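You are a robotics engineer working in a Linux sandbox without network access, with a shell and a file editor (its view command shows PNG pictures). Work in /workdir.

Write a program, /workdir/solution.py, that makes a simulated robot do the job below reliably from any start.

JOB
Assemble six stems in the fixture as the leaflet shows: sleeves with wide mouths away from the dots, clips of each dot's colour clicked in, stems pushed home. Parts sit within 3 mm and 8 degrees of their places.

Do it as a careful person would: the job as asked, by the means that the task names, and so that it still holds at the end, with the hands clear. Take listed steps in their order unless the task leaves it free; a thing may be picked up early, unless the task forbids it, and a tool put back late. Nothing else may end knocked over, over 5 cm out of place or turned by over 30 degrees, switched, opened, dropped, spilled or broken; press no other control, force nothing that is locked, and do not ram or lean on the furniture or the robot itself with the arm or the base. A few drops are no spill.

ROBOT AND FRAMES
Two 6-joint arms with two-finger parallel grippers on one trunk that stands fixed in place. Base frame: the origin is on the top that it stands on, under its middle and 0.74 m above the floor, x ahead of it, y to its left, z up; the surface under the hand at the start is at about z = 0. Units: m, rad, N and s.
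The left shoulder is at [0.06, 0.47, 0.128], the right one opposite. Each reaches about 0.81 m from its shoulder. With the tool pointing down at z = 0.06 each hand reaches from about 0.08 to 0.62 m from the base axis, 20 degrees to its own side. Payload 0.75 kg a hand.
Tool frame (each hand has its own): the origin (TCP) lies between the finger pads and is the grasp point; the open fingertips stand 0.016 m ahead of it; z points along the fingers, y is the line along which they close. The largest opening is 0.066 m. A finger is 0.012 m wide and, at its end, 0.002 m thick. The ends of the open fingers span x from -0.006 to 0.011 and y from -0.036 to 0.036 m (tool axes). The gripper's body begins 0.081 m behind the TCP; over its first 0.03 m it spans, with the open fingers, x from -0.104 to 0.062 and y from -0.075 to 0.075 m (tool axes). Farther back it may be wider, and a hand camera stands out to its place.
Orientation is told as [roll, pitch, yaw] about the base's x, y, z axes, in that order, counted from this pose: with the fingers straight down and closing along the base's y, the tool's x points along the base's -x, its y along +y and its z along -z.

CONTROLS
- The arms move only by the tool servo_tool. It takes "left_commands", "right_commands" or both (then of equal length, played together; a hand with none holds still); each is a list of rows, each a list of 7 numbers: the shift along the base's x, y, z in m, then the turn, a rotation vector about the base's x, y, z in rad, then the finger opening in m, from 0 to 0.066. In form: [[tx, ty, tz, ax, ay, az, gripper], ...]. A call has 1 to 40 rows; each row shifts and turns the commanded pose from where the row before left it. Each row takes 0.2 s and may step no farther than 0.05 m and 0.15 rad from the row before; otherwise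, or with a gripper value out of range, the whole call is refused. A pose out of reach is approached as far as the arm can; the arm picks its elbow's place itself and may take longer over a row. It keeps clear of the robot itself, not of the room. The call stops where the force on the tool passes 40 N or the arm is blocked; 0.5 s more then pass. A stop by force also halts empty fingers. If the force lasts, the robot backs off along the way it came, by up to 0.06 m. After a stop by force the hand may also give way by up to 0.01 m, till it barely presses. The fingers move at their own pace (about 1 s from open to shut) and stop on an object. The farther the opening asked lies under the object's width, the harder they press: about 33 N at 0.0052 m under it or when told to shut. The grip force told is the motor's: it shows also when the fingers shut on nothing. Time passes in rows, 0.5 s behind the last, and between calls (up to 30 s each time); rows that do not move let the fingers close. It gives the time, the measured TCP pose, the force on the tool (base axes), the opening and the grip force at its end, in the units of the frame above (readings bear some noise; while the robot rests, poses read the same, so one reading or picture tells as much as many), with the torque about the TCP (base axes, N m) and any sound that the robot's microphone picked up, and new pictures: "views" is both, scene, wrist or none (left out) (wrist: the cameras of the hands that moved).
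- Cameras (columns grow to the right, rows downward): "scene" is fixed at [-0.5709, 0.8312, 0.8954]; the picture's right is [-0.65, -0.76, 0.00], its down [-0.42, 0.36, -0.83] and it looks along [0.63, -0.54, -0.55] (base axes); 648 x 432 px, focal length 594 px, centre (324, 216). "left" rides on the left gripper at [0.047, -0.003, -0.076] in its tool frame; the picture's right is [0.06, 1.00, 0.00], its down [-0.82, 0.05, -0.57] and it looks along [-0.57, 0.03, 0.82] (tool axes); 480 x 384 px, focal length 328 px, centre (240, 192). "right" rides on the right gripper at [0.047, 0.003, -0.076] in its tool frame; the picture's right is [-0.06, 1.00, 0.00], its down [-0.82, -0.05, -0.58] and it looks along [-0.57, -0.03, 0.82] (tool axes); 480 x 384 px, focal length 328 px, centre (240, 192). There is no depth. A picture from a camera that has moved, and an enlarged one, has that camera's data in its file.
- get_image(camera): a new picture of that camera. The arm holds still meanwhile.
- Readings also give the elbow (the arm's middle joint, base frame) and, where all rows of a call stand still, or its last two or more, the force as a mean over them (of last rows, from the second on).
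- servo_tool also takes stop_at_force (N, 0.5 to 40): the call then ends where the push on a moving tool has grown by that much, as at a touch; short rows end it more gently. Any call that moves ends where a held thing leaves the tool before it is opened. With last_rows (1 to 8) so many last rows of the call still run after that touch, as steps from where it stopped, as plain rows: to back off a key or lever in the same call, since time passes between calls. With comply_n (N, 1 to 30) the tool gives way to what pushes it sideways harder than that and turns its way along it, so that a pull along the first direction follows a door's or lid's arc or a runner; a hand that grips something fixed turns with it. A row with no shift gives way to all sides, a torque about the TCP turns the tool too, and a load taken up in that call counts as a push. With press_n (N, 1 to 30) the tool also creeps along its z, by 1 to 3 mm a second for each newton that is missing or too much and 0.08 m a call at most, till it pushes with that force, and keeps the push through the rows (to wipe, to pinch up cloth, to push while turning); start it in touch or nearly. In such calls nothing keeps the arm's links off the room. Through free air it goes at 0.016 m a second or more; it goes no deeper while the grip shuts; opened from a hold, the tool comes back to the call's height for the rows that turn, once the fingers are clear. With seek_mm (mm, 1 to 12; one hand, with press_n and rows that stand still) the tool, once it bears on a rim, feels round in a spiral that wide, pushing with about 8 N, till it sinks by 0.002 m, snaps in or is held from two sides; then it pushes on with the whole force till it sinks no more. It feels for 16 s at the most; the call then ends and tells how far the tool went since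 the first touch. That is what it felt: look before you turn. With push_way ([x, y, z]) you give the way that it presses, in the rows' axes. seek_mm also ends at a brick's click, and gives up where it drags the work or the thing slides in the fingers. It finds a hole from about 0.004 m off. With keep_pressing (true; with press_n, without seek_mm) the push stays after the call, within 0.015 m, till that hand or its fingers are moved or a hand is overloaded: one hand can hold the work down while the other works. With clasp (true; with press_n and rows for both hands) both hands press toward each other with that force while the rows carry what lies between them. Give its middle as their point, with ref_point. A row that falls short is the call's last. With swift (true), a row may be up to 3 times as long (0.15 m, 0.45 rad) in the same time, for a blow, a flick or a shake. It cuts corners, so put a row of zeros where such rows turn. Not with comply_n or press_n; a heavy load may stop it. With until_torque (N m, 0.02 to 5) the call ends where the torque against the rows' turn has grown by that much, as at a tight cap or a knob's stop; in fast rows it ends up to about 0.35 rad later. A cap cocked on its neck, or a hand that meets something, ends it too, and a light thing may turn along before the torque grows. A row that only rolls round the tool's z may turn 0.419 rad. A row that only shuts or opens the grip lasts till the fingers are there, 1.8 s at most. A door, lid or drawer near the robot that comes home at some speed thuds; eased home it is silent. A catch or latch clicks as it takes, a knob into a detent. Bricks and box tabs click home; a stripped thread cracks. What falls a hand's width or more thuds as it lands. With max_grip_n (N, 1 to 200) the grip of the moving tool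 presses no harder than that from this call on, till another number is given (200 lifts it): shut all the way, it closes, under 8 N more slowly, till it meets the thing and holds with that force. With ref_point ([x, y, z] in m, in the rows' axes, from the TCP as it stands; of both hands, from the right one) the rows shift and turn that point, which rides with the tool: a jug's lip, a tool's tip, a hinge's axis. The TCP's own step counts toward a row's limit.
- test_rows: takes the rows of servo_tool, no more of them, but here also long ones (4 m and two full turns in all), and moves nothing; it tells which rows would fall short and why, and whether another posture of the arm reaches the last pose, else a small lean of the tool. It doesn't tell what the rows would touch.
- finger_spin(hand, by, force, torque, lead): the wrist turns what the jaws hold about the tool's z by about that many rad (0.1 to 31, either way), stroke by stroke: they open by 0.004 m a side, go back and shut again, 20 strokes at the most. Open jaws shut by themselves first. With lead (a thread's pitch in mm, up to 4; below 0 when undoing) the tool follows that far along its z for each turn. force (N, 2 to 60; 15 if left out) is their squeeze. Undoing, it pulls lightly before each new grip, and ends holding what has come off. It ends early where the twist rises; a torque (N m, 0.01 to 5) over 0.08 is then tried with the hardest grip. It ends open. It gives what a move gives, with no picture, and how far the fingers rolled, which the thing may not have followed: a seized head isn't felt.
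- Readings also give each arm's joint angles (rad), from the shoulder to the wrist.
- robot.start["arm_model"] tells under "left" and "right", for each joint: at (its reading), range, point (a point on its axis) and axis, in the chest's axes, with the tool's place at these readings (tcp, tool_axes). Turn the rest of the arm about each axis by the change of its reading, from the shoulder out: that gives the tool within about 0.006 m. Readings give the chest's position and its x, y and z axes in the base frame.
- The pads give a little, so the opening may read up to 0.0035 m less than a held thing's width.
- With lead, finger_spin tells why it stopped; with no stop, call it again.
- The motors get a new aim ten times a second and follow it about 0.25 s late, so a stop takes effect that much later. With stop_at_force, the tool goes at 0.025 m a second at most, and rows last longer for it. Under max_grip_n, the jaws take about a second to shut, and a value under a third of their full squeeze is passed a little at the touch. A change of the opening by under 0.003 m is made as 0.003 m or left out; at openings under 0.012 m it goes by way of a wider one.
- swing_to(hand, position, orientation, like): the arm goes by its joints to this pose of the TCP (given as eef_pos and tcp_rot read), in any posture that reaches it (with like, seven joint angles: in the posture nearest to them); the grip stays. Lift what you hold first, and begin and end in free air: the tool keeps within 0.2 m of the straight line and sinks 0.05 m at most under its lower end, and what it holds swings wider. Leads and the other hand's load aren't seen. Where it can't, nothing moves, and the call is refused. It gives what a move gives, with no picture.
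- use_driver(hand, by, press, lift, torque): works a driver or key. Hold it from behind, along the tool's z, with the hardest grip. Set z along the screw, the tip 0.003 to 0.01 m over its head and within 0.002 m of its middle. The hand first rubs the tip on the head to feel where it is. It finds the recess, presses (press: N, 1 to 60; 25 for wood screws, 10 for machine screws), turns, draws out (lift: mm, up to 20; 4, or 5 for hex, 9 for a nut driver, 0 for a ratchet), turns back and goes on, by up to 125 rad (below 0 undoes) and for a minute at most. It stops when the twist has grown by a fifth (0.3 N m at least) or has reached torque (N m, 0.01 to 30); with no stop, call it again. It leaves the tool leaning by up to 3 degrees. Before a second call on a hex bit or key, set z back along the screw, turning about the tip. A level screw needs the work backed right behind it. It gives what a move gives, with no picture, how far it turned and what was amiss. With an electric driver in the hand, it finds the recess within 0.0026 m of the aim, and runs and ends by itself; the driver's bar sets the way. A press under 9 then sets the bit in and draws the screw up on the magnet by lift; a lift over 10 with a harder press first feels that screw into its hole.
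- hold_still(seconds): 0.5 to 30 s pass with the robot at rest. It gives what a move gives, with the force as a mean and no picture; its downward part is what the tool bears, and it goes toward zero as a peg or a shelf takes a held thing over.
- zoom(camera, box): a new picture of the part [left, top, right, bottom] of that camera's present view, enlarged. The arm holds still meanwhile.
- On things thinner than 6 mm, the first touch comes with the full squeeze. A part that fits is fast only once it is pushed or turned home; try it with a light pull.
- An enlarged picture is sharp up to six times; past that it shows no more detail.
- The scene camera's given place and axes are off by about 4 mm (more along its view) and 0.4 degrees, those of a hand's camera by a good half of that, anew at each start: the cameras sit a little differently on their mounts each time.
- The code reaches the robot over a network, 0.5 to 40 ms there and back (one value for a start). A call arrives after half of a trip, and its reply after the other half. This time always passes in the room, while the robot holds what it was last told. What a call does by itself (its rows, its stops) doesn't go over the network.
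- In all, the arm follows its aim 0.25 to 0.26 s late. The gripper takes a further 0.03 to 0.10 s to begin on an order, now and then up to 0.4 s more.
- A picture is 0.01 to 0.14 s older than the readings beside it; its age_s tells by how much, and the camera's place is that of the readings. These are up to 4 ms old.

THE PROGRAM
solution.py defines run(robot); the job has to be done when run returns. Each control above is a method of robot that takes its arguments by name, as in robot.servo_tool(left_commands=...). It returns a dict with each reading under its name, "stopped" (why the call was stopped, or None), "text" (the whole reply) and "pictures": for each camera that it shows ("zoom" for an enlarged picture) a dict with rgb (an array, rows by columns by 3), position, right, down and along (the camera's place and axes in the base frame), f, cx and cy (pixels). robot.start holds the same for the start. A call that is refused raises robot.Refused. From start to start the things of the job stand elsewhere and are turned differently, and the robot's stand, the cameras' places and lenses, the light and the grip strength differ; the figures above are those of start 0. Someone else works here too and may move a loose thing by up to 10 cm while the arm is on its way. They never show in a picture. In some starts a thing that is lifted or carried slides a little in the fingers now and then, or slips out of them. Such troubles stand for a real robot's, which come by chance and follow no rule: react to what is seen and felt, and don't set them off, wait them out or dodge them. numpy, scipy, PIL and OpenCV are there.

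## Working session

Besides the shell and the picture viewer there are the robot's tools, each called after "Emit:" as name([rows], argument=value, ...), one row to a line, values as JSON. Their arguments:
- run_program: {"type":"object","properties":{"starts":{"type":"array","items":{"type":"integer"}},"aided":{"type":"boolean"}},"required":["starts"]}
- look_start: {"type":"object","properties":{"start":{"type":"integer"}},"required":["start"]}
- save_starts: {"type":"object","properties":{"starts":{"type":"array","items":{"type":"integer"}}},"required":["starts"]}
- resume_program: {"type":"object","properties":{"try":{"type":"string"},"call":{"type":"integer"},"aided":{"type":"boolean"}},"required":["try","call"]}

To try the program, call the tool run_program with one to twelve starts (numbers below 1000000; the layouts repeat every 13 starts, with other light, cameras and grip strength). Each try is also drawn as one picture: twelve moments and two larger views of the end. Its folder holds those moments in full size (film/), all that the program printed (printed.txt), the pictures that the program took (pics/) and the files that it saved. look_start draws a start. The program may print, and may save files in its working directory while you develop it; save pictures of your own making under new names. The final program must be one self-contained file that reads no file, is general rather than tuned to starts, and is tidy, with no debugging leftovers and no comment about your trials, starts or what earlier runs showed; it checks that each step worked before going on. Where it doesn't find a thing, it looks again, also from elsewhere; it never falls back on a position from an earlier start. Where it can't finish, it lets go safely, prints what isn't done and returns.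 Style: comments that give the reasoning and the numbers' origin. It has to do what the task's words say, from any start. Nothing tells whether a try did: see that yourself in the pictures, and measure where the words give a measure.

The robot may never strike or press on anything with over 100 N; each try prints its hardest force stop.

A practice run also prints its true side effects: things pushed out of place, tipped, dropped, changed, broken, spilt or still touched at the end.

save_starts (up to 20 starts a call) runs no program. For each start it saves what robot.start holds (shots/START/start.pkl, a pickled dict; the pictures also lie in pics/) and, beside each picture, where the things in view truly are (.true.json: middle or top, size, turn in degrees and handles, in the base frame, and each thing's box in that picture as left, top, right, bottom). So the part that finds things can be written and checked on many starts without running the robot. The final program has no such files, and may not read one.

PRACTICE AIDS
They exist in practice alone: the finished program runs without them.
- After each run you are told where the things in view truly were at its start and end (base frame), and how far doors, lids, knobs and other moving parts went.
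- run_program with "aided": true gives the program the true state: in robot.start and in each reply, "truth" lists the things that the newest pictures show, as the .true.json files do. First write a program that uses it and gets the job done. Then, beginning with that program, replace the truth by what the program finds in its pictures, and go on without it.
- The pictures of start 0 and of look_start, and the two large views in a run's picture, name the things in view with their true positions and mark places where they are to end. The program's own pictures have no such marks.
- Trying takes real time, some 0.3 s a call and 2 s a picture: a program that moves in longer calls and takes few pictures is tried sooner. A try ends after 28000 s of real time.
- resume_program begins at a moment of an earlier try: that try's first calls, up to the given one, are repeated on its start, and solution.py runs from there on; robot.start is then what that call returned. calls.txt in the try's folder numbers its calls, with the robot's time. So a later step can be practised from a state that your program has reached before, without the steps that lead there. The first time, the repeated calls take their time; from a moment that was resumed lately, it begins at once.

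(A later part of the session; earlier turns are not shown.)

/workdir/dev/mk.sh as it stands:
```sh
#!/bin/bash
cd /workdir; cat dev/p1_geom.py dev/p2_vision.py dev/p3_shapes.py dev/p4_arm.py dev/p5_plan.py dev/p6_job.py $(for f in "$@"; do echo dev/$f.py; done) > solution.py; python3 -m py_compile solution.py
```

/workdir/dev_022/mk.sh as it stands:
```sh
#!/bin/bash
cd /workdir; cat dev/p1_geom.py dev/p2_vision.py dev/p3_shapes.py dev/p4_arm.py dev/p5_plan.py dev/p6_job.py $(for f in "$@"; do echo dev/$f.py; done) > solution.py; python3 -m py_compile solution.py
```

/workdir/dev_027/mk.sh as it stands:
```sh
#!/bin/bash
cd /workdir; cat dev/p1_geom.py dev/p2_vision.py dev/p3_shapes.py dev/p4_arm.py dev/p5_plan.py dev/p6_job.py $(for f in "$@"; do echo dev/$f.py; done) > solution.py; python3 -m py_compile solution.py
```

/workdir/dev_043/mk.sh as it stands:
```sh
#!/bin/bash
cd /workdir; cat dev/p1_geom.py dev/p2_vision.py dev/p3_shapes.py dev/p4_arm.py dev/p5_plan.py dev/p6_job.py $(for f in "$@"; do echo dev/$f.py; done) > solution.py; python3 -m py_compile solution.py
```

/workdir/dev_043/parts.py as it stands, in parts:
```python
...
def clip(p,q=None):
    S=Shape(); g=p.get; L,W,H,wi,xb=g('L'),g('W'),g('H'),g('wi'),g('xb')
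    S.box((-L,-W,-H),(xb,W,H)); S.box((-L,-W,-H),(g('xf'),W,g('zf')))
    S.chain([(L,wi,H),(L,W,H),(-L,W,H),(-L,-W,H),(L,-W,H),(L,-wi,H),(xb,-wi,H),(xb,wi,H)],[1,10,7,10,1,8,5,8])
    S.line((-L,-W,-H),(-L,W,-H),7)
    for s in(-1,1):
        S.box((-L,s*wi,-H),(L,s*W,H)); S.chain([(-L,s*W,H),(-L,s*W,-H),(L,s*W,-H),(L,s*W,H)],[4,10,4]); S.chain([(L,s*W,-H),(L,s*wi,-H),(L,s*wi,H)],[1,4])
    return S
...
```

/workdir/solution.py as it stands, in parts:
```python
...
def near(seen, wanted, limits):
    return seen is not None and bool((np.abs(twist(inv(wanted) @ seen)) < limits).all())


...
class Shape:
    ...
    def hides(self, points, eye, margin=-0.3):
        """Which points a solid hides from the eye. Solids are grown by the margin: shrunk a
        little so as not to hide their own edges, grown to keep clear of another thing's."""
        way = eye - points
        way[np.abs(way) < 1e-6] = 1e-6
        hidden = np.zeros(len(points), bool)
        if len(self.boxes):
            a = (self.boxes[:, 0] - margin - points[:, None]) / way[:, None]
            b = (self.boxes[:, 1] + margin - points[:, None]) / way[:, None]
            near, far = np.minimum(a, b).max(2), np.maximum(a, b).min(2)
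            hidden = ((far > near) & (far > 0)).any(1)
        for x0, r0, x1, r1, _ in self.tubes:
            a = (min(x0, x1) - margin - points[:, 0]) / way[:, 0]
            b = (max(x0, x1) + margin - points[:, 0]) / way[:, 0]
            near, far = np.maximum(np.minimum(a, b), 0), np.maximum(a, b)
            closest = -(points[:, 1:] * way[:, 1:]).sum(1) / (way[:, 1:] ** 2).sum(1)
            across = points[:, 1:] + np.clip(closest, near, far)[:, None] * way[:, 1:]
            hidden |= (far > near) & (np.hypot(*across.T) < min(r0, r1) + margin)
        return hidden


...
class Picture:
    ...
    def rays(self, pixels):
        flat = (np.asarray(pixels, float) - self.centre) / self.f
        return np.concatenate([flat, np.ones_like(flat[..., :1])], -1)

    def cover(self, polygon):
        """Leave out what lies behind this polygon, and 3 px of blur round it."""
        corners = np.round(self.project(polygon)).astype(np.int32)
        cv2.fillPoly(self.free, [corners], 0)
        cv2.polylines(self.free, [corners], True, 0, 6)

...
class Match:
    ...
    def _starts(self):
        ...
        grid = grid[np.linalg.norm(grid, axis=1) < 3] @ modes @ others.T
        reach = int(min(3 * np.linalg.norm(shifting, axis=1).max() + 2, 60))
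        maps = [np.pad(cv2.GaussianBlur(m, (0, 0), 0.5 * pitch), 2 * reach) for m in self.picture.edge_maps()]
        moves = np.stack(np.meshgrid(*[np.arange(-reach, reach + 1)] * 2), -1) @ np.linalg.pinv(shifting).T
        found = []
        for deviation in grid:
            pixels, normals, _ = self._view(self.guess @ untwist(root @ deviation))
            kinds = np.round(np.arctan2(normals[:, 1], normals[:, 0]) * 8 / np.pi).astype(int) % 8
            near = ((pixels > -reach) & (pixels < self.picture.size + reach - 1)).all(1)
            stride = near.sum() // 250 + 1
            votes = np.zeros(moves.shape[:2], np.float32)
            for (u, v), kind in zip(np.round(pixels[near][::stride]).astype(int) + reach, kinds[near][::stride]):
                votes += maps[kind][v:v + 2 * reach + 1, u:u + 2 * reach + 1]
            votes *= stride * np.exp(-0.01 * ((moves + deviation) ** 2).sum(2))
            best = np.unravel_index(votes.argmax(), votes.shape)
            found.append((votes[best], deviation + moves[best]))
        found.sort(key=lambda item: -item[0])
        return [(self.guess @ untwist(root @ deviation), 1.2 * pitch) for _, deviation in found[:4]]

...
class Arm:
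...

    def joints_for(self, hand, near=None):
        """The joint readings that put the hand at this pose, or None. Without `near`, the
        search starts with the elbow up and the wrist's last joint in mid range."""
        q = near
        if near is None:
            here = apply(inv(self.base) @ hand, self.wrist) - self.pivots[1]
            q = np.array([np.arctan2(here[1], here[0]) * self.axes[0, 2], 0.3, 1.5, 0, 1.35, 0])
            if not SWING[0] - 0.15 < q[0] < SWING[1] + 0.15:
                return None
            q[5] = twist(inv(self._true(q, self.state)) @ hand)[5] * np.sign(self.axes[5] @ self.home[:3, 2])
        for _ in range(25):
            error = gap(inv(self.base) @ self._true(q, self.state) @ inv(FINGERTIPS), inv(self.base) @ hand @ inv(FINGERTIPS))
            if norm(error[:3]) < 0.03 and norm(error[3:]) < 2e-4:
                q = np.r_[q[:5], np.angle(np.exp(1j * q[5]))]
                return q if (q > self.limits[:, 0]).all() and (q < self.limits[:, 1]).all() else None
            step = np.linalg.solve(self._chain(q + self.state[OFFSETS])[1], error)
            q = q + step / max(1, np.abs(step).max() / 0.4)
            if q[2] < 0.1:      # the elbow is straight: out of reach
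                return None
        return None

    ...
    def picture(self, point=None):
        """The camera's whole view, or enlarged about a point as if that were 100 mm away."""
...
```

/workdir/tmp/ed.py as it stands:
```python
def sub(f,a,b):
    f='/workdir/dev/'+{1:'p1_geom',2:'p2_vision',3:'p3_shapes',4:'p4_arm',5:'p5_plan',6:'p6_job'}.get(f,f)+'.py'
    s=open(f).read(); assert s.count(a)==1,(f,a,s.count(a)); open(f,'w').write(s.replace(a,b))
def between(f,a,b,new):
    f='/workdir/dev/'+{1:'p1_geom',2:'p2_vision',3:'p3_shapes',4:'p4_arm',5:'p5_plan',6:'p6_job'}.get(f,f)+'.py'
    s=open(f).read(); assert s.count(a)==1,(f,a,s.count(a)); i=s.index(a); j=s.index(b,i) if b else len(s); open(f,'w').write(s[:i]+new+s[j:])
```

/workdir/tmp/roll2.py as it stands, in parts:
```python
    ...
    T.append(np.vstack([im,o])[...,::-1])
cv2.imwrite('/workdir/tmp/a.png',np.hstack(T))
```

```bash
cd /workdir; cat dev/p3_shapes.py dev/p5_plan.py
```

```text
# ----------------------------------------------------------------------------- the things
# All sizes are the things' own, measured in close-up pictures. The world is the fixture's
# frame: origin on the table under its middle, x along the row of bays, the dots towards -y.

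PITCH = 48.0                                # from bay to bay
PLATE, BEAM, POSTS = 12.0, 29.6, 45.4       # heights of the fixture's three levels
DOT_Y, DOT_RADIUS = -72.0, 8.4
SLEEVE_AXIS = 12.5                          # above whatever a sleeve lies on
STEM_AXIS, CLIP_MIDDLE = 5.5, 3.5           # likewise
SEAT = 42.5                                 # height of a seated sleeve's axis
POCKET = 3.0                                # the pocket's middle, along the sleeve
BOARD, RAIL = 8.5, 16.5                     # the rack: a board, and on it the rail where the clips wait


def bay_x(bay):
    return PITCH * (bay - 2.5)


def fixture_shape():
    shape = Shape()
    shape.box((-149.5, -99.3, 0), (149.5, 67.6, PLATE))
    shape.chain([(-149.5, -99.3, PLATE), (149.5, -99.3, PLATE), (149.5, 67.6, PLATE), (-149.5, 67.6, PLATE)],
                [50, 30, 50, 30])
    for x in map(bay_x, range(6)):
        shape.arc(np.array([x, DOT_Y, PLATE]), *np.eye(3)[:2], DOT_RADIUS, 16)
        shape.box((x - 7.9, -56, PLATE), (x + 7.9, 56, BEAM))
        for sx in (-1, 1):
            shape.line((x + sx * 7.9, -40.15, BEAM), (x + sx * 7.9, 40.15, BEAM), 16)
            for sy in (-1, 1):
                def at(across, along, z):
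                    return x + sx * across, sy * along, z
                # A block under each end of the beam carries two L-shaped posts.
                shape.box(at(0, 40.15, PLATE), at(19.4, 56, BEAM))
                shape.box(at(15.15, 40.15, PLATE), at(19.4, 56, POSTS))
                shape.box(at(11.95, 51.7, PLATE), at(19.4, 56, POSTS))
                outline = [(19.4, 56), (11.95, 56), (11.95, 51.7), (15.15, 51.7), (15.15, 40.15), (19.4, 40.15)]
                shape.chain([at(a, b, POSTS) for a, b in outline], [3, 1, 1, 4, 1, 6])
                shape.chain([at(0, 56, PLATE), at(19.4, 56, PLATE), at(19.4, 56, POSTS)], [4, 6])
                shape.chain([at(7.9, 40.15, PLATE), at(19.4, 40.15, PLATE), at(19.4, 40.15, POSTS)], [2, 6])
                shape.chain([at(0, 56, BEAM), at(11.95, 56, BEAM), at(11.95, 56, POSTS)], [3, 3])
                shape.line(at(7.9, 40.15, BEAM), at(15.15, 40.15, BEAM), 2)
    return shape


def sleeve_shape():
    """x runs from the wide mouth to the narrow one, and the clip's pocket faces up."""
    shape = Shape("grey", 44)
    wide, waist, narrow, rib = 13.4, 11.65, 11.95, 13.4
    near, far, floor, rails = -6.5, 12.4, 8.7, 10.85        # the pocket
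    for end, radius, mouth in ((-1, wide, 9.5), (1, narrow, 8.0)):
        shape.tube(end * 51, radius - 1.3, end * 49.7, radius, 1)
        shape.ring(end * 49.7, radius, 24)
        shape.ring(end * 51, radius - 1.3, 24)
        shape.ring(end * 51, mouth, 20)
    shape.tube(-49.7, wide, -11.15, wide, 14)
    shape.tube(-11.15, waist, near, waist, 2)
    shape.tube(far, waist, 24, waist, 0)
    shape.tube(24, narrow, 49.7, narrow, 10)
    shape.ring(-11.15, wide, 30)
    shape.ring(-11.15, waist, 24)
    for a, b in ((14.55, 17.1), (21.3, 23.95)):
        shape.tube(a, rib, b, rib, 0)
        shape.ring(a, rib, 28)
        shape.ring(b, rib, 28)
    shape.box((near, -8, -8), (far, 8, floor))
    for x in (near, far):
        shape.ring(x, waist, 6, 30)
        shape.line((x, -6.4, floor), (x, 6.4, floor), 5)
    for s in (-1, 1):
        for a, b in ((-13.9, -11.3), (14.55, 17.1), (21.3, 23.95)):     # lugs at the sides
            shape.box((a, 0, -3.3), (b, s * 16.55, 3.3))
            for z in (-3.3, 3.3):
                shape.chain([(a, s * 13, z), (a, s * 16.55, z), (b, s * 16.55, z), (b, s * 13, z)], [2, 2, 2])
            for x in (a, b):
                shape.line((x, s * 16.55, 3.3), (x, s * 16.55, -3.3), 2)
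        shape.box((near, s * 6.4, 0), (far, s * 8.2, rails))
        shape.chain([(near, s * 6.4, rails), (far, s * 6.4, rails), (far, s * 8.2, rails), (near, s * 8.2, rails)],
                    [8, 1, 8, 1])
        shape.line((near, s * 6.4, floor), (far, s * 6.4, floor), 6)
    return shape


def stem_shape():
    """x runs from the forked head to the tip; the fork's slot is upright."""
    shape = Shape("orange", 90)
    profile = [(108, 2.7), (106, 4.5), (-68.8, 4.5), (-72.3, 7.0), (-75.9, 5.8), (-85.0, 5.8)]
    for a, b, count in zip(profile, profile[1:], (2, 45, 2, 2, 4)):
        shape.tube(*a, *b, count)
    # The long sides say nothing about where the stem ends, so the few edges across it count more.
    shape.ring(108, 2.7, 30)
    shape.ring(106, 4.5, 50)
    shape.ring(-72.3, 7.0, 16, 90)
    for a, b, y0, y1, z, counts in ((-85.0, -92.9, -8.2, 8.2, 5.0, [2, 6, 2, 6]),       # the collar
                                    (-92.9, -108, 2.9, 7.25, 4.8, [5, 2, 5]),           # the prongs
                                    (-92.9, -108, -2.9, -7.25, 4.8, [5, 2, 5])):
        shape.box((a, y0, -z), (b, y1, z))
        for s in (-1, 1):
            shape.chain([(a, y0, s * z), (b, y0, s * z), (b, y1, s * z), (a, y1, s * z)], counts)
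        for y in (y0, y1):
            shape.line((b, y, -z), (b, y, z), 3)
    return shape


def clip_shape(colour):
    """Two rails with a back wall and a floor; the roller sits between them at +x."""
    shape = Shape(colour)
    x, y, z, inner, back, roller = 8.5, 5.4, 3.5, 3.7, -5.4, 1.6
    shape.box((-x, -y, -z), (back, y, z))
    shape.box((-x, -y, -z), (roller, y, -1.5))
    shape.box((roller, -y, -1), (7, y, 1))
    shape.line((back, -inner, z), (back, inner, z), 5)
    shape.line((7, -inner, 0), (7, inner, 0), 4)
    for level_z in (1, -z):
        shape.line((roller, -inner, level_z), (roller, inner, level_z), 5)
    for s in (-1, 1):
        shape.box((-x, s * inner, -z), (x, s * y, z))
        shape.line((-x, -y, s * z), (-x, y, s * z), 7)
        shape.chain([(-x, s * y, z), (-x, s * y, -z), (x, s * y, -z), (x, s * y, z)], [4, 10, 4, 10])
        shape.chain([(roller, s * inner, -z), (x, s * inner, -z), (x, s * inner, z), (back, s * inner, z)], [4, 4, 8])
        shape.face((0, s, 0), ((-7, -3.5, 0, 3.5, 7), [s * y], (-2, 0, 2), 0))
    rails, between = ((-7, -2.5, 2.5, 7), (-4.5, 4.5)), (-2, 0, 2)
    shape.face((0, 0, 1), (*rails, [z], 0), ([-7.2], between, [z], 0), ((-3.5, -2, -0.5), between, [2], -0.55),
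               ((3.3, 4.8), (-1.8, 1.8), [2.3], -0.05))
    shape.face((0, 0, -1), (*rails, [-z], 0), ((-7, -4.5, -2, 0), between, [-z], 0), ((3.8, 5.3), (-1.8, 1.8), [-2], -0.2))
    shape.face((-1, 0, 0), ([-x], (-3.5, 0, 3.5), between, 0))
    shape.face((1, 0, 0), ([x], (-4.5, 4.5), between, 0), ([7], (-1.8, 1.8), (-1, 1), -0.1))
    return shape


def rack_shape():
    shape = Shape()
    for x, y, z in ((115, 25, BOARD - 0.5), (110, 4, RAIL - 0.5)):
        shape.box((-x, -y, -20), (x, y, z))
        shape.chain([(-x, -y, z), (x, -y, z), (x, y, z), (-x, y, z)], [30, y // 2 + 1] * 2)
    return shape


def leaflet_shape():
    """The origin is the middle of its foot; it leans back by 30 degrees."""
    shape = Shape()
    shape.chain([(0, 210, 0), (151, 210, 263), (151, -210, 263), (0, -210, 0)], [40] * 4)
    return shape


def finger_shape(opening):
    """The fingers' sharp outlines in the hand's frame."""
    shape = Shape()
    for s in (-1, 1):
        y = opening / 2
        shape.chain([(-22.97, s * (y + 5.03), -50), (-4.97, s * y, 0), (4.97, s * y, 0), (4.97, s * (y + 1.78), 0),
                     (9.92, s * (y + 13), -25)], [25, 10, 2, 16])
    return shape


def finger_shadows(opening):
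    """Two polygons in the hand's frame that cover all that the camera sees of the fingers."""
    outline = np.array([(-30, 7, -70), (-5, 0, 0), (5, 0, 0), (5, 1.8, 0), (14, 21, -44), (15, 70, -44), (-30, 70, -70)])
    return [(outline + (0, opening / 2, 0)) * (1, s, 1) for s in (-1, 1)]


FIXTURE, RACK, LEAFLET = fixture_shape(), rack_shape(), leaflet_shape()


# ----------------------------------------------------------------------------- planning

CRUISE = 90.0       # fingertips in transit: 30 mm over the filled fixture, for load and sag
OWN_SIDE = 590.0    # the table's half width; a wall or other furniture stands beyond
FAR_SIDE = 320.0    # the other arm waits beyond this

# The outside of the hand is a cross: the fingers' rail, a bracket ahead and the camera behind.
BODY = np.array([(x, y, z) for x in (-30, 25) for y in (-75, -38, 0, 38, 75) for z in (-90, -115)]
                + [(x, y, z) for x, z in ((-108, -105), (-108, -150), (-70, -105), (58, -97)) for y in (-24, 24)]
                + [(x, y, z) for x in (-30, 30) for y in (-35, 35) for z in (-180, -235)], float)


class Kind(namedtuple("Kind", "name shape length width rests opening gripped depth spots ends pitches spare_spots slants")):
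    """The size is that of a part's patch of colour, `rests` are the poses in which it can lie on
    a floor (upright first), `gripped` is what the fingers read on it. They take it at one of the
    `spots` along it, their lowest corner `depth` under its axis, at one of the `pitches`. Just
    to move it, any of the `spare_spots` and `slants` (roll and skew, either way) will do."""

    def fits(self, width):
        return abs(width - self.gripped) < 2


# The hand's pose is in the part's `frame`. Only a square grasp serves for fitting.
Grasp = namedtuple("Grasp", "cost hand opening square")
NO_GRASP = Grasp(np.inf, None, None, False)


def rests(*poses):
    return [shift(z=height) @ turn(z=yaw * DEG) @ turn(roll * DEG, pitch * DEG) for height, roll, pitch, yaw in poses]


# A sleeve is taken between its lugs. It can also lie on a lug, or on its pocket.
SLEEVE = Kind("sleeve", sleeve_shape(), 96, 20,
              rests((SLEEVE_AXIS, 0, 0, 0), (SLEEVE_AXIS, 180, 0, 0),
                    *((z, s * roll, 0, 0) for z, roll in ((13.2, 42), (17, 90), (13.2, 138)) for s in (-1, 1))),
              42, 28.1, 6.0, (1.6,), (0, 180), (0, -8, 8, -16, 16, -23, 23, -30, 30), (1.6, -34, 41),
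              ((0, 0), (10, 0), (18, 0), (36, 0), (45, 0), (0, 25), (10, 25)))
# A clip is taken as low as the pocket's rails allow. It can lie on any of its sides.
CLIPS = {colour: Kind(colour + " clip", clip_shape(colour), 16, 10,
                      rests((CLIP_MIDDLE, 0, 0, 0), (4, 180, 0, 0), (5.4, 90, 0, 0), (5.4, -90, 0, 0), (8.5, 0, -90, 0), (8.5, 0, 90, 0)),
                      24, 10.3, 2.0, (0,), (0, 180), SLEEVE.pitches, (0,), ((0, 0), (10, 0), (20, 0), (0, 90)))
         for colour in ("red", "green", "blue")}
# A stem is taken behind its middle, leaning back, so that the camera sees the tip ahead.
STEM = Kind("stem", stem_shape(), 210, 7, rests((STEM_AXIS, 0, 0, 0)),
            26, 8.0, 4.0, (-50, -30, -12), (0,), (-12, -18, -9, -6, -24), (-12, -55, 35, 85), ((0, 0), (10, 0), (20, 0)))

# The normals of the flats that the pads line up with: every 45 degrees round a part, and its ends.
FLATS = np.array([(0, np.cos(a), np.sin(a)) for a in np.arange(8) * 45 * DEG] + [(1, 0, 0), (-1, 0, 0)])


class Part:
    """A part rests on a level floor at this height, or, if that is None, is perched anyhow."""

    def __init__(self, kind, place, floor=None, score=1.0):
        self.kind, self.floor, self.score = kind, floor, score
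        self.handled = False
        self.put(place)

    def put(self, place):
        self.rest = max(self.kind.rests, key=lambda rest: round(rest[2, :3] @ place[2, :3], 6))
        self.ground = level(place @ inv(self.rest), self.floor)
        self.pose = place if self.floor is None else self.ground @ self.rest
        # Grasps are planned in a level frame at its middle, but follow a long perched part's slant.
        self.frame = pose(self.ground[:3, :3], self.pose[:3, 3])
        if self.floor is None and not self.small and place[2, 2] > np.cos(35 * DEG):
            self.rest, self.frame = self.kind.rests[0], place

    @property
    def upright(self):
        return self.rest is self.kind.rests[0]

    @property
    def small(self):
        return self.kind.length < 30

    @property
    def block(self):
        half = np.array([self.kind.length / 2 + 3, 0.7 * self.kind.width, 0.65 * self.kind.width])
        return self.pose, -half, half


def fingers(opening):
    """Points on the outside of the fingers, in the hand's frame."""
    outline = ((-5, 1.8, 0), (5, 1.8, 0), (-9, 4, -12), (7, 7, -12), (10, 13, -25), (14, 21, -44), (-23, 5, -50))
    return np.array([(x, s * (opening / 2 + y), z) for x, y, z in outline for s in (-1, 1)])


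def clearance(points, blocks):
    """How far each point is from the nearest of these blocks: (pose, low corner, high corner)."""
    gaps = [np.full(len(points), np.inf)]
    for place, low, high in blocks:
        p = apply(inv(place), points)
        gaps.append(np.maximum(low - p, p - high).max(1))
    return np.min(gaps, 0)


def raised(hand, z):
    """The hand drawn back along its fingers up to this height."""
    return hand @ shift(z=max(z - hand[2, 3], 0) / hand[2, 2])


def grasp_pose(spot, end, pitch, depth, roll=0):
    """The hand in the part's frame. The fingertips are 10 mm wide, so a corner dips with
    pitch; they are set so that the slanting pads stay centred on the spot."""
    slant = np.sin(pitch * DEG)
    return (shift(spot) @ turn(x=roll * DEG) @ turn(z=end * DEG)
            @ hand_pose(-(2 + 1.5 * depth) * slant, 0, 5 * abs(slant) - depth, 0, pitch * DEG))


def pinched(held):
    """Where a part ends up in the hand's frame once the pads have closed on it."""
    flat = FLATS[np.argmax(FLATS @ held[1, :3])]
    axis = np.cross(flat, held[1, :3])
    spot = shift(inv(held)[0, 3])
    held = held @ spot @ turn(*axis * np.arcsin(norm(axis)) / (norm(axis) + 1e-9))
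    return shift(y=-held[1, 3]) @ held @ inv(spot)


def landing(kind, held):
    """The most upright rest in which a part held like this can be laid down with level
    jaws (off slanting ones it rolls), and with the hand's body off the table."""
    def merit(rest):
        hand = rest @ inv(held)
        return rest[2, 2] - 10 * max(abs(hand[2, 1]) - 0.3, 0) - max(10 - apply(hand, BODY)[:, 2].min(), 0) / 5
    return max(kind.rests, key=merit)


def makeshifts(kind):
    """Grasps that will do to move a part: anywhere along it, slanting, or shallow."""
    grasps = []
    slants = {(a * roll, b * skew) for roll, skew in kind.slants for a, b in product((-1, 1), repeat=2)}
    for spot, end, pitch, (roll, skew), loss in product(kind.spare_spots, (0, 180), (0, -15, 15, -30, 28, -45),
                                                        sorted(slants), (0, 0.1, 0.2, 0.3, 0.37)):
        # Slanting pads lever a clip about more readily than a long part.
        cost = abs(spot) / 25 + abs(pitch) / 12 + abs(roll) / (3 if kind.length < 30 else 6) + abs(skew) / 8 + 20 * loss
        # Rolled, the lower finger is in the way of going deep, the more so the wider they open.
        grasps.append(Grasp(cost, grasp_pose(spot, end + skew, pitch, kind.depth - loss * kind.width, roll),
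                            (kind.gripped + 8 if roll else kind.opening) + min(abs(skew) / 3, 9), False))
    return grasps


def rightings(part):
    """Grasps after which a tumbled part can be laid down more upright than it is."""
    if part.small:
        # The hand's body lets it pitch from -52 to 38 degrees: just a quarter turn. The
        # clip's closed sides are a better hold than its ends.
        hands = [turn(z=end * DEG) @ hand_pose(pitch=pitch * DEG) @ shift(z=-1.2) for end in range(0, 360, 90) for pitch in (-52, 38)]
        grasps = [Grasp(2 * abs(hand[:3, 1] @ part.rest[:3, 0]), hand, 28, False) for hand in hands]
    else:
        # From 33 degrees the pads turn a sleeve on to its next flat.
        grasps = [Grasp(abs(pitch) / 12, grasp_pose(1.6, end, pitch, 2, roll), 36, False)
                  for end in (0, 180) for pitch in (0, -15, 15) for roll in (-33, 33)]
    return [grasp for grasp in grasps
            if landing(part.kind, pinched(inv(part.frame @ grasp.hand) @ part.pose))[2, 2] > part.rest[2, 2] + 0.1]


class Planner:
    """Chooses grasps, viewpoints and routes that the arms can reach without touching anything."""

    def __init__(self, arms):
        self.arms = arms
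        # Upright cylinders in the base frame (centre, radius, top): the mast, which leans back,
        # and the arms' feet, with the margin that the controls keep round them, and turrets.
        self.columns = [((x, 0), radius, top) for x, radius, top in ((-10, 50, 65), (-10, 34, 135), (-25, 30, 250), (-70, 50, 2000))]
        self.columns += [(arm.pivots[0, :2], radius, top) for arm in arms for radius, top in ((116, 76), (55, 170))]
        self.room = []                      # blocks: the leaflet and the wall
        self.bench, self.rack = [], []      # the fixture and the clips' rack, where the fingers work
        self.loose = []                     # parts seen lying about

    def distances(self, arm, points, bench=True):
        """How far each of these points in the world is from the nearest fixed thing."""
        p, outwards = apply(inv(arm.base), points), points[:, 1] * np.sign(arm.pivots[0, 1])
        gaps = [OWN_SIDE - outwards, FAR_SIDE + outwards, clearance(points, self.room + (self.bench + self.rack if bench else []))]
        gaps += [np.maximum(np.hypot(*(p[:, :2] - centre).T) - radius, p[:, 2] - top) for centre, radius, top in self.columns]
        return np.min(gaps, 0)

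    def neighbours(self, part):
        return self.bench + self.rack + [other.block for other in self.loose if other is not part]

    def strain(self, arm, hand, q, load=(), working=False):
        """A cost for one pose: 0 if easy, growing near obstacles and the ends of the joints'
        ranges, infinite if unsafe. `load` holds points of a carried part in the hand's frame."""
        if q is None or not SWING[0] < q[0] < SWING[1] or not 0.5 < q[2] < 2.8 or abs(q[5]) > 2.93 or arm.cramped(q):
            return np.inf
        body, tips = apply(hand, BODY), apply(hand, np.vstack([fingers(44), *load]))
        room = min(self.distances(arm, body).min(), body[:, 2].min() - 4,
                   clearance(body, [part.block for part in self.loose]).min(),
                   self.distances(arm, tips, not working).min(),
                   (self.distances(arm, arm.forearm(q)) - GIRTH).min())
        if room < 6:
            return np.inf
        return (max(0, 25 - room) / 5 + 60 * max(0, q[0] - SWING[1] + 0.06) + 35 * max(0, 1.0 - q[2]) ** 2
                + 5 * max(0, abs(q[5]) - 2.6))

    def cost(self, arm, hands, working=True):
        """The worst strain among these poses. What has failed before had better be done otherwise."""
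        worst = 0.0
        for hand in hands:
            failures = sum(near(hand, bad, spread(40, 40, 100, 5, 5, 15)) for bad in arm.bad_poses)
            worst = max(worst, self.strain(arm, hand, arm.joints_for(hand), working=working) + 3 * failures)
            if worst == np.inf:
                break
        return worst

    def easiest(self, arm, hands):
        """The first of these poses that is easy, else the least hard."""
        return min(hands, key=lambda hand: max(self.cost(arm, [hand]), 3))

    def above(self, arm, hand):
        """Where the approach to this pose begins. That is at cruising height, but lower
        where the arm would be at full stretch or would lean back against the wall."""
        heights = [z for z in (55, 72, CRUISE) if z > hand[2, 3] + 28] or [max(hand[2, 3], CRUISE)]
        costs = [self.cost(arm, [raised(hand, z)], False) + (CRUISE - z) / 12 for z in heights]
        return raised(hand, heights[np.argmin(costs)])

    def approach(self, arm, hand):
        """The cost of coming down to this pose."""
        if self.cost(arm, [hand]) == np.inf:
            return np.inf
        over = self.above(arm, hand)
        return self.cost(arm, [hand, over]) + (CRUISE - over[2, 3]) / 12

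    def holds(self, kind, places):
        """For each arm, the square grasps with which it can hold a part at all these places and
        see its front end (25 of the 30 degrees in view), each with what it costs more than its best."""
        holds = {}
        for arm in self.arms:
            grasps = []
            for spot, end, pitch in product(kind.spots, kind.ends, kind.pitches):
                hand = grasp_pose(spot, end, pitch, kind.depth)
                tip = apply(inv(hand @ arm.mount), (kind.length / 2 * np.cos(end * DEG), 0, 0))
                if tip[1] < tip[2] * np.tan(25 * DEG):
                    cost = (abs(pitch - kind.pitches[0]) + abs(spot - kind.spots[0])) / 8
                    grasps.append(Grasp(cost + self.cost(arm, [place @ hand for place in places]), hand, kind.opening, True))
            least = min(grasp.cost for grasp in grasps)
            holds[arm] = [grasp._replace(cost=grasp.cost - least) for grasp in grasps if grasp.cost < np.inf]
        return holds

    def grasp(self, part, grasps, limit=np.inf):
        """The best of these grasps (listed by arm) for a part as it lies, and its arm."""
        best, chosen = NO_GRASP, None
        for grasp, arm in sorted(((grasp, arm) for arm in grasps for grasp in grasps[arm]), key=lambda pair: pair[0].cost):
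            if grasp.cost >= min(best.cost, limit):
                break
            hand = part.frame @ grasp.hand
            # The fingers come down wide open, so that the camera sees past them, until 30 mm short.
            tips = apply(hand, np.vstack([fingers(opening) - (0, 0, back) for opening, back in ((grasp.opening, 0), (grasp.opening, 12), (66, 30))]))
            if part.floor is None or (tips[:, 2].min() > part.floor - 1 and clearance(tips, self.neighbours(part)).min() > 1.8):
                cost = grasp.cost + self.approach(arm, hand)
                if cost < min(best.cost, limit):
                    best, chosen = grasp._replace(cost=cost), arm
        return best, chosen

    def useful_grasp(self, part, holds, limit):
        """One of the holds for an upright part, else a grasp that rights it."""
        if part.upright:
            return self.grasp(part, holds, limit)
        return self.grasp(part, dict.fromkeys(self.arms, rightings(part) if part.floor is not None else []), limit + 3)

    def handy_spot(self, arm, holds):
        """The arm's load as it would lie in the nearest free place where it can be put down and
        (unless `holds` is None) taken up again with ease. None if there is none."""
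        kind = arm.load.kind
        rest = landing(kind, arm.held)
        here = level(arm.hand @ arm.held @ inv(rest), 0)
        outline = list(product(np.linspace(-0.55, 0.55, 12) * kind.length, (-kind.width, 0, kind.width), [0]))
        moves = product(range(-420, 421, 35), range(-420, 421, 35), range(-150, 181, 30))
        for x, y, yaw in sorted(moves, key=lambda move: np.hypot(move[0], move[1]) + abs(move[2])):
            part = Part(kind, shift(x, y) @ here @ turn(z=yaw * DEG) @ rest, 0)
            points, hand = apply(part.frame, outline), part.pose @ inv(arm.held)
            if (min(self.distances(arm, points).min(), clearance(points, self.neighbours(part)).min()) > 20
                    and clearance(apply(hand, fingers(kind.opening)), self.neighbours(part)).min() > 5
                    and apply(inv(arm.base), points)[:, 0].min() > 0 and self.approach(arm, hand) < 6
                    and (holds is None or self.useful_grasp(part, holds, 3)[1])):
                return part
        return None

    def viewpoint(self, arm, point, distance, yaws=range(0, 360, 30)):
        """A hand pose from which the camera looks at this point, as steeply as may be, or None."""
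        best = (np.inf, None)
        for pitch in (15, 0, -15):
            for yaw in yaws:
                hand = hand_pose(0, 0, 0, yaw * DEG, pitch * DEG)
                hand = shift(*(point - apply(hand @ arm.mount, (0, 0, distance)))) @ hand
                q = arm.joints_for(hand)
                cost = self.strain(arm, hand, q)
                if cost < np.inf:
                    best = min(best, (cost + (15 - pitch) / 10 + norm(q - arm.q) / 2, hand), key=lambda item: item[0])
        return best[1]

    def route(self, arm, goal):
        """Hand poses that lead to a goal in free air: up if need be, then straight across if
        that is free, else by way of one pose in the open in front of the arm's base."""
        load = []
        if arm.load:
            kind = arm.load.kind
            ends = product(np.linspace(-0.53, 0.53, 7) * kind.length, (-0.7 * kind.width, 0.7 * kind.width), [-0.6 * kind.width])
            load = [apply(arm.held, list(ends))]
        start = arm.hand
        if start[2, 3] < 50 or self.strain(arm, start, arm.q, load) == np.inf:
            start = self.above(arm, start)

        def free(a, b):
            return all(q is not None and (self.strain(arm, hand, q, load) < np.inf or norm(gap(hand, goal)[:3]) < 1)
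                       for hand, q in arm.along(a, b))

        if free(start, goal):
            return [start, goal]
        inward = -np.sign(arm.pivots[0, 1])
        vias = [arm.base @ shift(*arm.pivots[0, :2]) @ turn(z=inward * swing * DEG) @ hand_pose(radius, 0, z, yaw * DEG)
                for swing, radius, z, yaw in product((15, 35, 55, 70), (260, 340, 420), (CRUISE, 180), range(-150, 151, 50))]
        vias.sort(key=lambda via: sum(norm(d[:3]) + 60 * norm(d[3:]) for d in (gap(start, via), gap(via, goal))))
        for via in vias:
            if self.strain(arm, via, arm.joints_for(via), load) < np.inf and free(start, via) and free(via, goal):
                return [start, via, goal]
        raise Mishap(f"the {arm.side} arm finds no free way")
```

```bash
cd /workdir; cat > tmp/e.py <<'EOF'
import sys; sys.path.insert(0,'/workdir/tmp')
from ed import *
sub(1, """            near, far = np.minimum(a, b).max(2), np.maximum(a, b).min(2)
            hidden = ((far > near) & (far > 0)).any(1)""", """            enters, leaves = np.minimum(a, b).max(2), np.maximum(a, b).min(2)
            hidden = ((leaves > enters) & (leaves > 0)).any(1)""")
sub(1, """            near, far = np.maximum(np.minimum(a, b), 0), np.maximum(a, b)""", """            enters, leaves = np.maximum(np.minimum(a, b), 0), np.maximum(a, b)""")
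sub(1, "np.clip(closest, near, far)", "np.clip(closest, enters, leaves)")
sub(1, "hidden |= (far > near) &", "hidden |= (leaves > enters) &")
sub(2, """            near = ((pixels > -reach) & (pixels < self.picture.size + reach - 1)).all(1)
            stride = near.sum() // 250 + 1""", """            close = ((pixels > -reach) & (pixels < self.picture.size + reach - 1)).all(1)
            stride = close.sum() // 250 + 1""")
sub(2, "np.round(pixels[near][::stride]).astype(int) + reach, kinds[near][::stride]", "np.round(pixels[close][::stride]).astype(int) + reach, kinds[close][::stride]")
sub(4, """    def joints_for(self, hand, near=None):
        \"\"\"The joint readings that put the hand at this pose, or None. Without `near`, the
        search starts with the elbow up and the wrist's last joint in mid range.\"\"\"
        q = near
        if near is None:""", """    def joints_for(self, hand, q=None):
        \"\"\"The joint readings that put the hand at this pose, or None. The search starts at q,
        or else with the elbow up and the wrist's last joint in mid range.\"\"\"
        if q is None:""")
import re
s = open('/workdir/dev/p3_shapes.py').read()
a, b = s.index('def sleeve_shape'), s.index('def stem_shape')
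s = s[:a] + re.sub(r'\bfar\b', 'front', re.sub(r'\bnear\b', 'back', s[a:b])).replace('10.85        # the pocket', '10.85      # the pocket') + s[b:]
open('/workdir/dev/p3_shapes.py', 'w').write(s)
EOF
python3 tmp/e.py; dev/mk.sh; python3 - <<'EOF'
import ast, re, collections
s = open('/workdir/solution.py').read()
t = ast.parse(s)
words = collections.Counter(re.findall(r'[A-Za-z_]\w*', re.sub(r'""".*?"""|#[^\n]*', '', s, flags=re.S)))
for n in ast.walk(t):
    if isinstance(n, (ast.FunctionDef, ast.ClassDef)) and words[n.name] < 2: print('unused', n.name)
    if isinstance(n, ast.Name) and isinstance(n.ctx, ast.Store) and words[n.id] < 2: print('unused', n.id)
    if isinstance(n, ast.Attribute) and isinstance(n.ctx, ast.Store) and words[n.attr] < 2: print('unused attr', n.attr)
    if isinstance(n, ast.FunctionDef):
        names = {m.id for m in ast.walk(n) if isinstance(m, ast.Name) and isinstance(m.ctx, ast.Load)}
        for a in n.args.args:
            if a.arg not in names and a.arg != 'self': print('unused arg', n.name, a.arg)
        for m in ast.walk(n):
            if isinstance(m, ast.Name) and isinstance(m.ctx, ast.Store) and m.id not in names and m.id != '_': print('unused local', n.name, m.id)
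print(len(s.splitlines()), max(map(len, s.splitlines())))
EOF
grep -n -i "start\b.*[0-9]\|trial\|debug\|open(" solution.py | head; cp solution.py tmp/final_a.py
```

```text
unused rays
1973 149
121:    def arc(self, centre, u, v, radius, count, start=-180, end=180):
122:        a = (start + (end - start) * (np.arange(count)[:, None] + 0.5) / count) * DEG
835:        count, q = int(max(norm(gap(start, goal)[:3]) / 40, np.abs(q1 - q0).max() / 0.25)) + 1, q0
837:            hand = pose(self._true(q0 + t * (q1 - q0), self.state)[:3, :3], start[:3, 3] + t * gap(start, goal)[:3])
926:        start, force, ordered = self.hand[:3, 3], self.force, 0.0
1262:        if start[2, 3] < 50 or self.strain(arm, start, arm.q, load) == np.inf:
```

```bash
cd /workdir; cat > tmp/e.py <<'EOF'
import sys; sys.path.insert(0,'/workdir/tmp')
from ed import *
between(2, "    def rays(self, pixels):", "    def cover(self", "")
EOF
python3 tmp/e.py; dev/mk.sh; cp solution.py tmp/final_a.py; grep -n "rays" solution.py; ls shots | tr '\n' ' '; ls shots/1 shots/1/pics; ls runs/054_start160/ runs/054_start160/film | head -60 | tr '\n' ' '
```

```text
0 1 10 11 12 2 3 4 5 6 7 8 9 shots/1:
pics
start.pkl

shots/1/pics:
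000_left.json
000_left.png
000_left.true.json
000_right.json
000_right.png
000_right.true.json
000_scene.json
000_scene.png
000_scene.true.json
runs/054_start160/: calls.txt ck film film.png log.txt o pics printed.txt raw.pkl scene104.jpg scene1087.jpg scene1290.jpg scene132.jpg scene144.jpg scene201.jpg scene204.jpg scene374.jpg scene387.jpg scene690.jpg scene930.jpg scene948.jpg solution.py start.pkl  runs/054_start160/film: 00_0s.png 01_71s.png 02_140s.png 03_274s.png 04_382s.png 05_559s.png 06_788s.png 07_980s.png 08_1159s.png 09_1438s.png 10_1721s.png 11_2000s.png 
```

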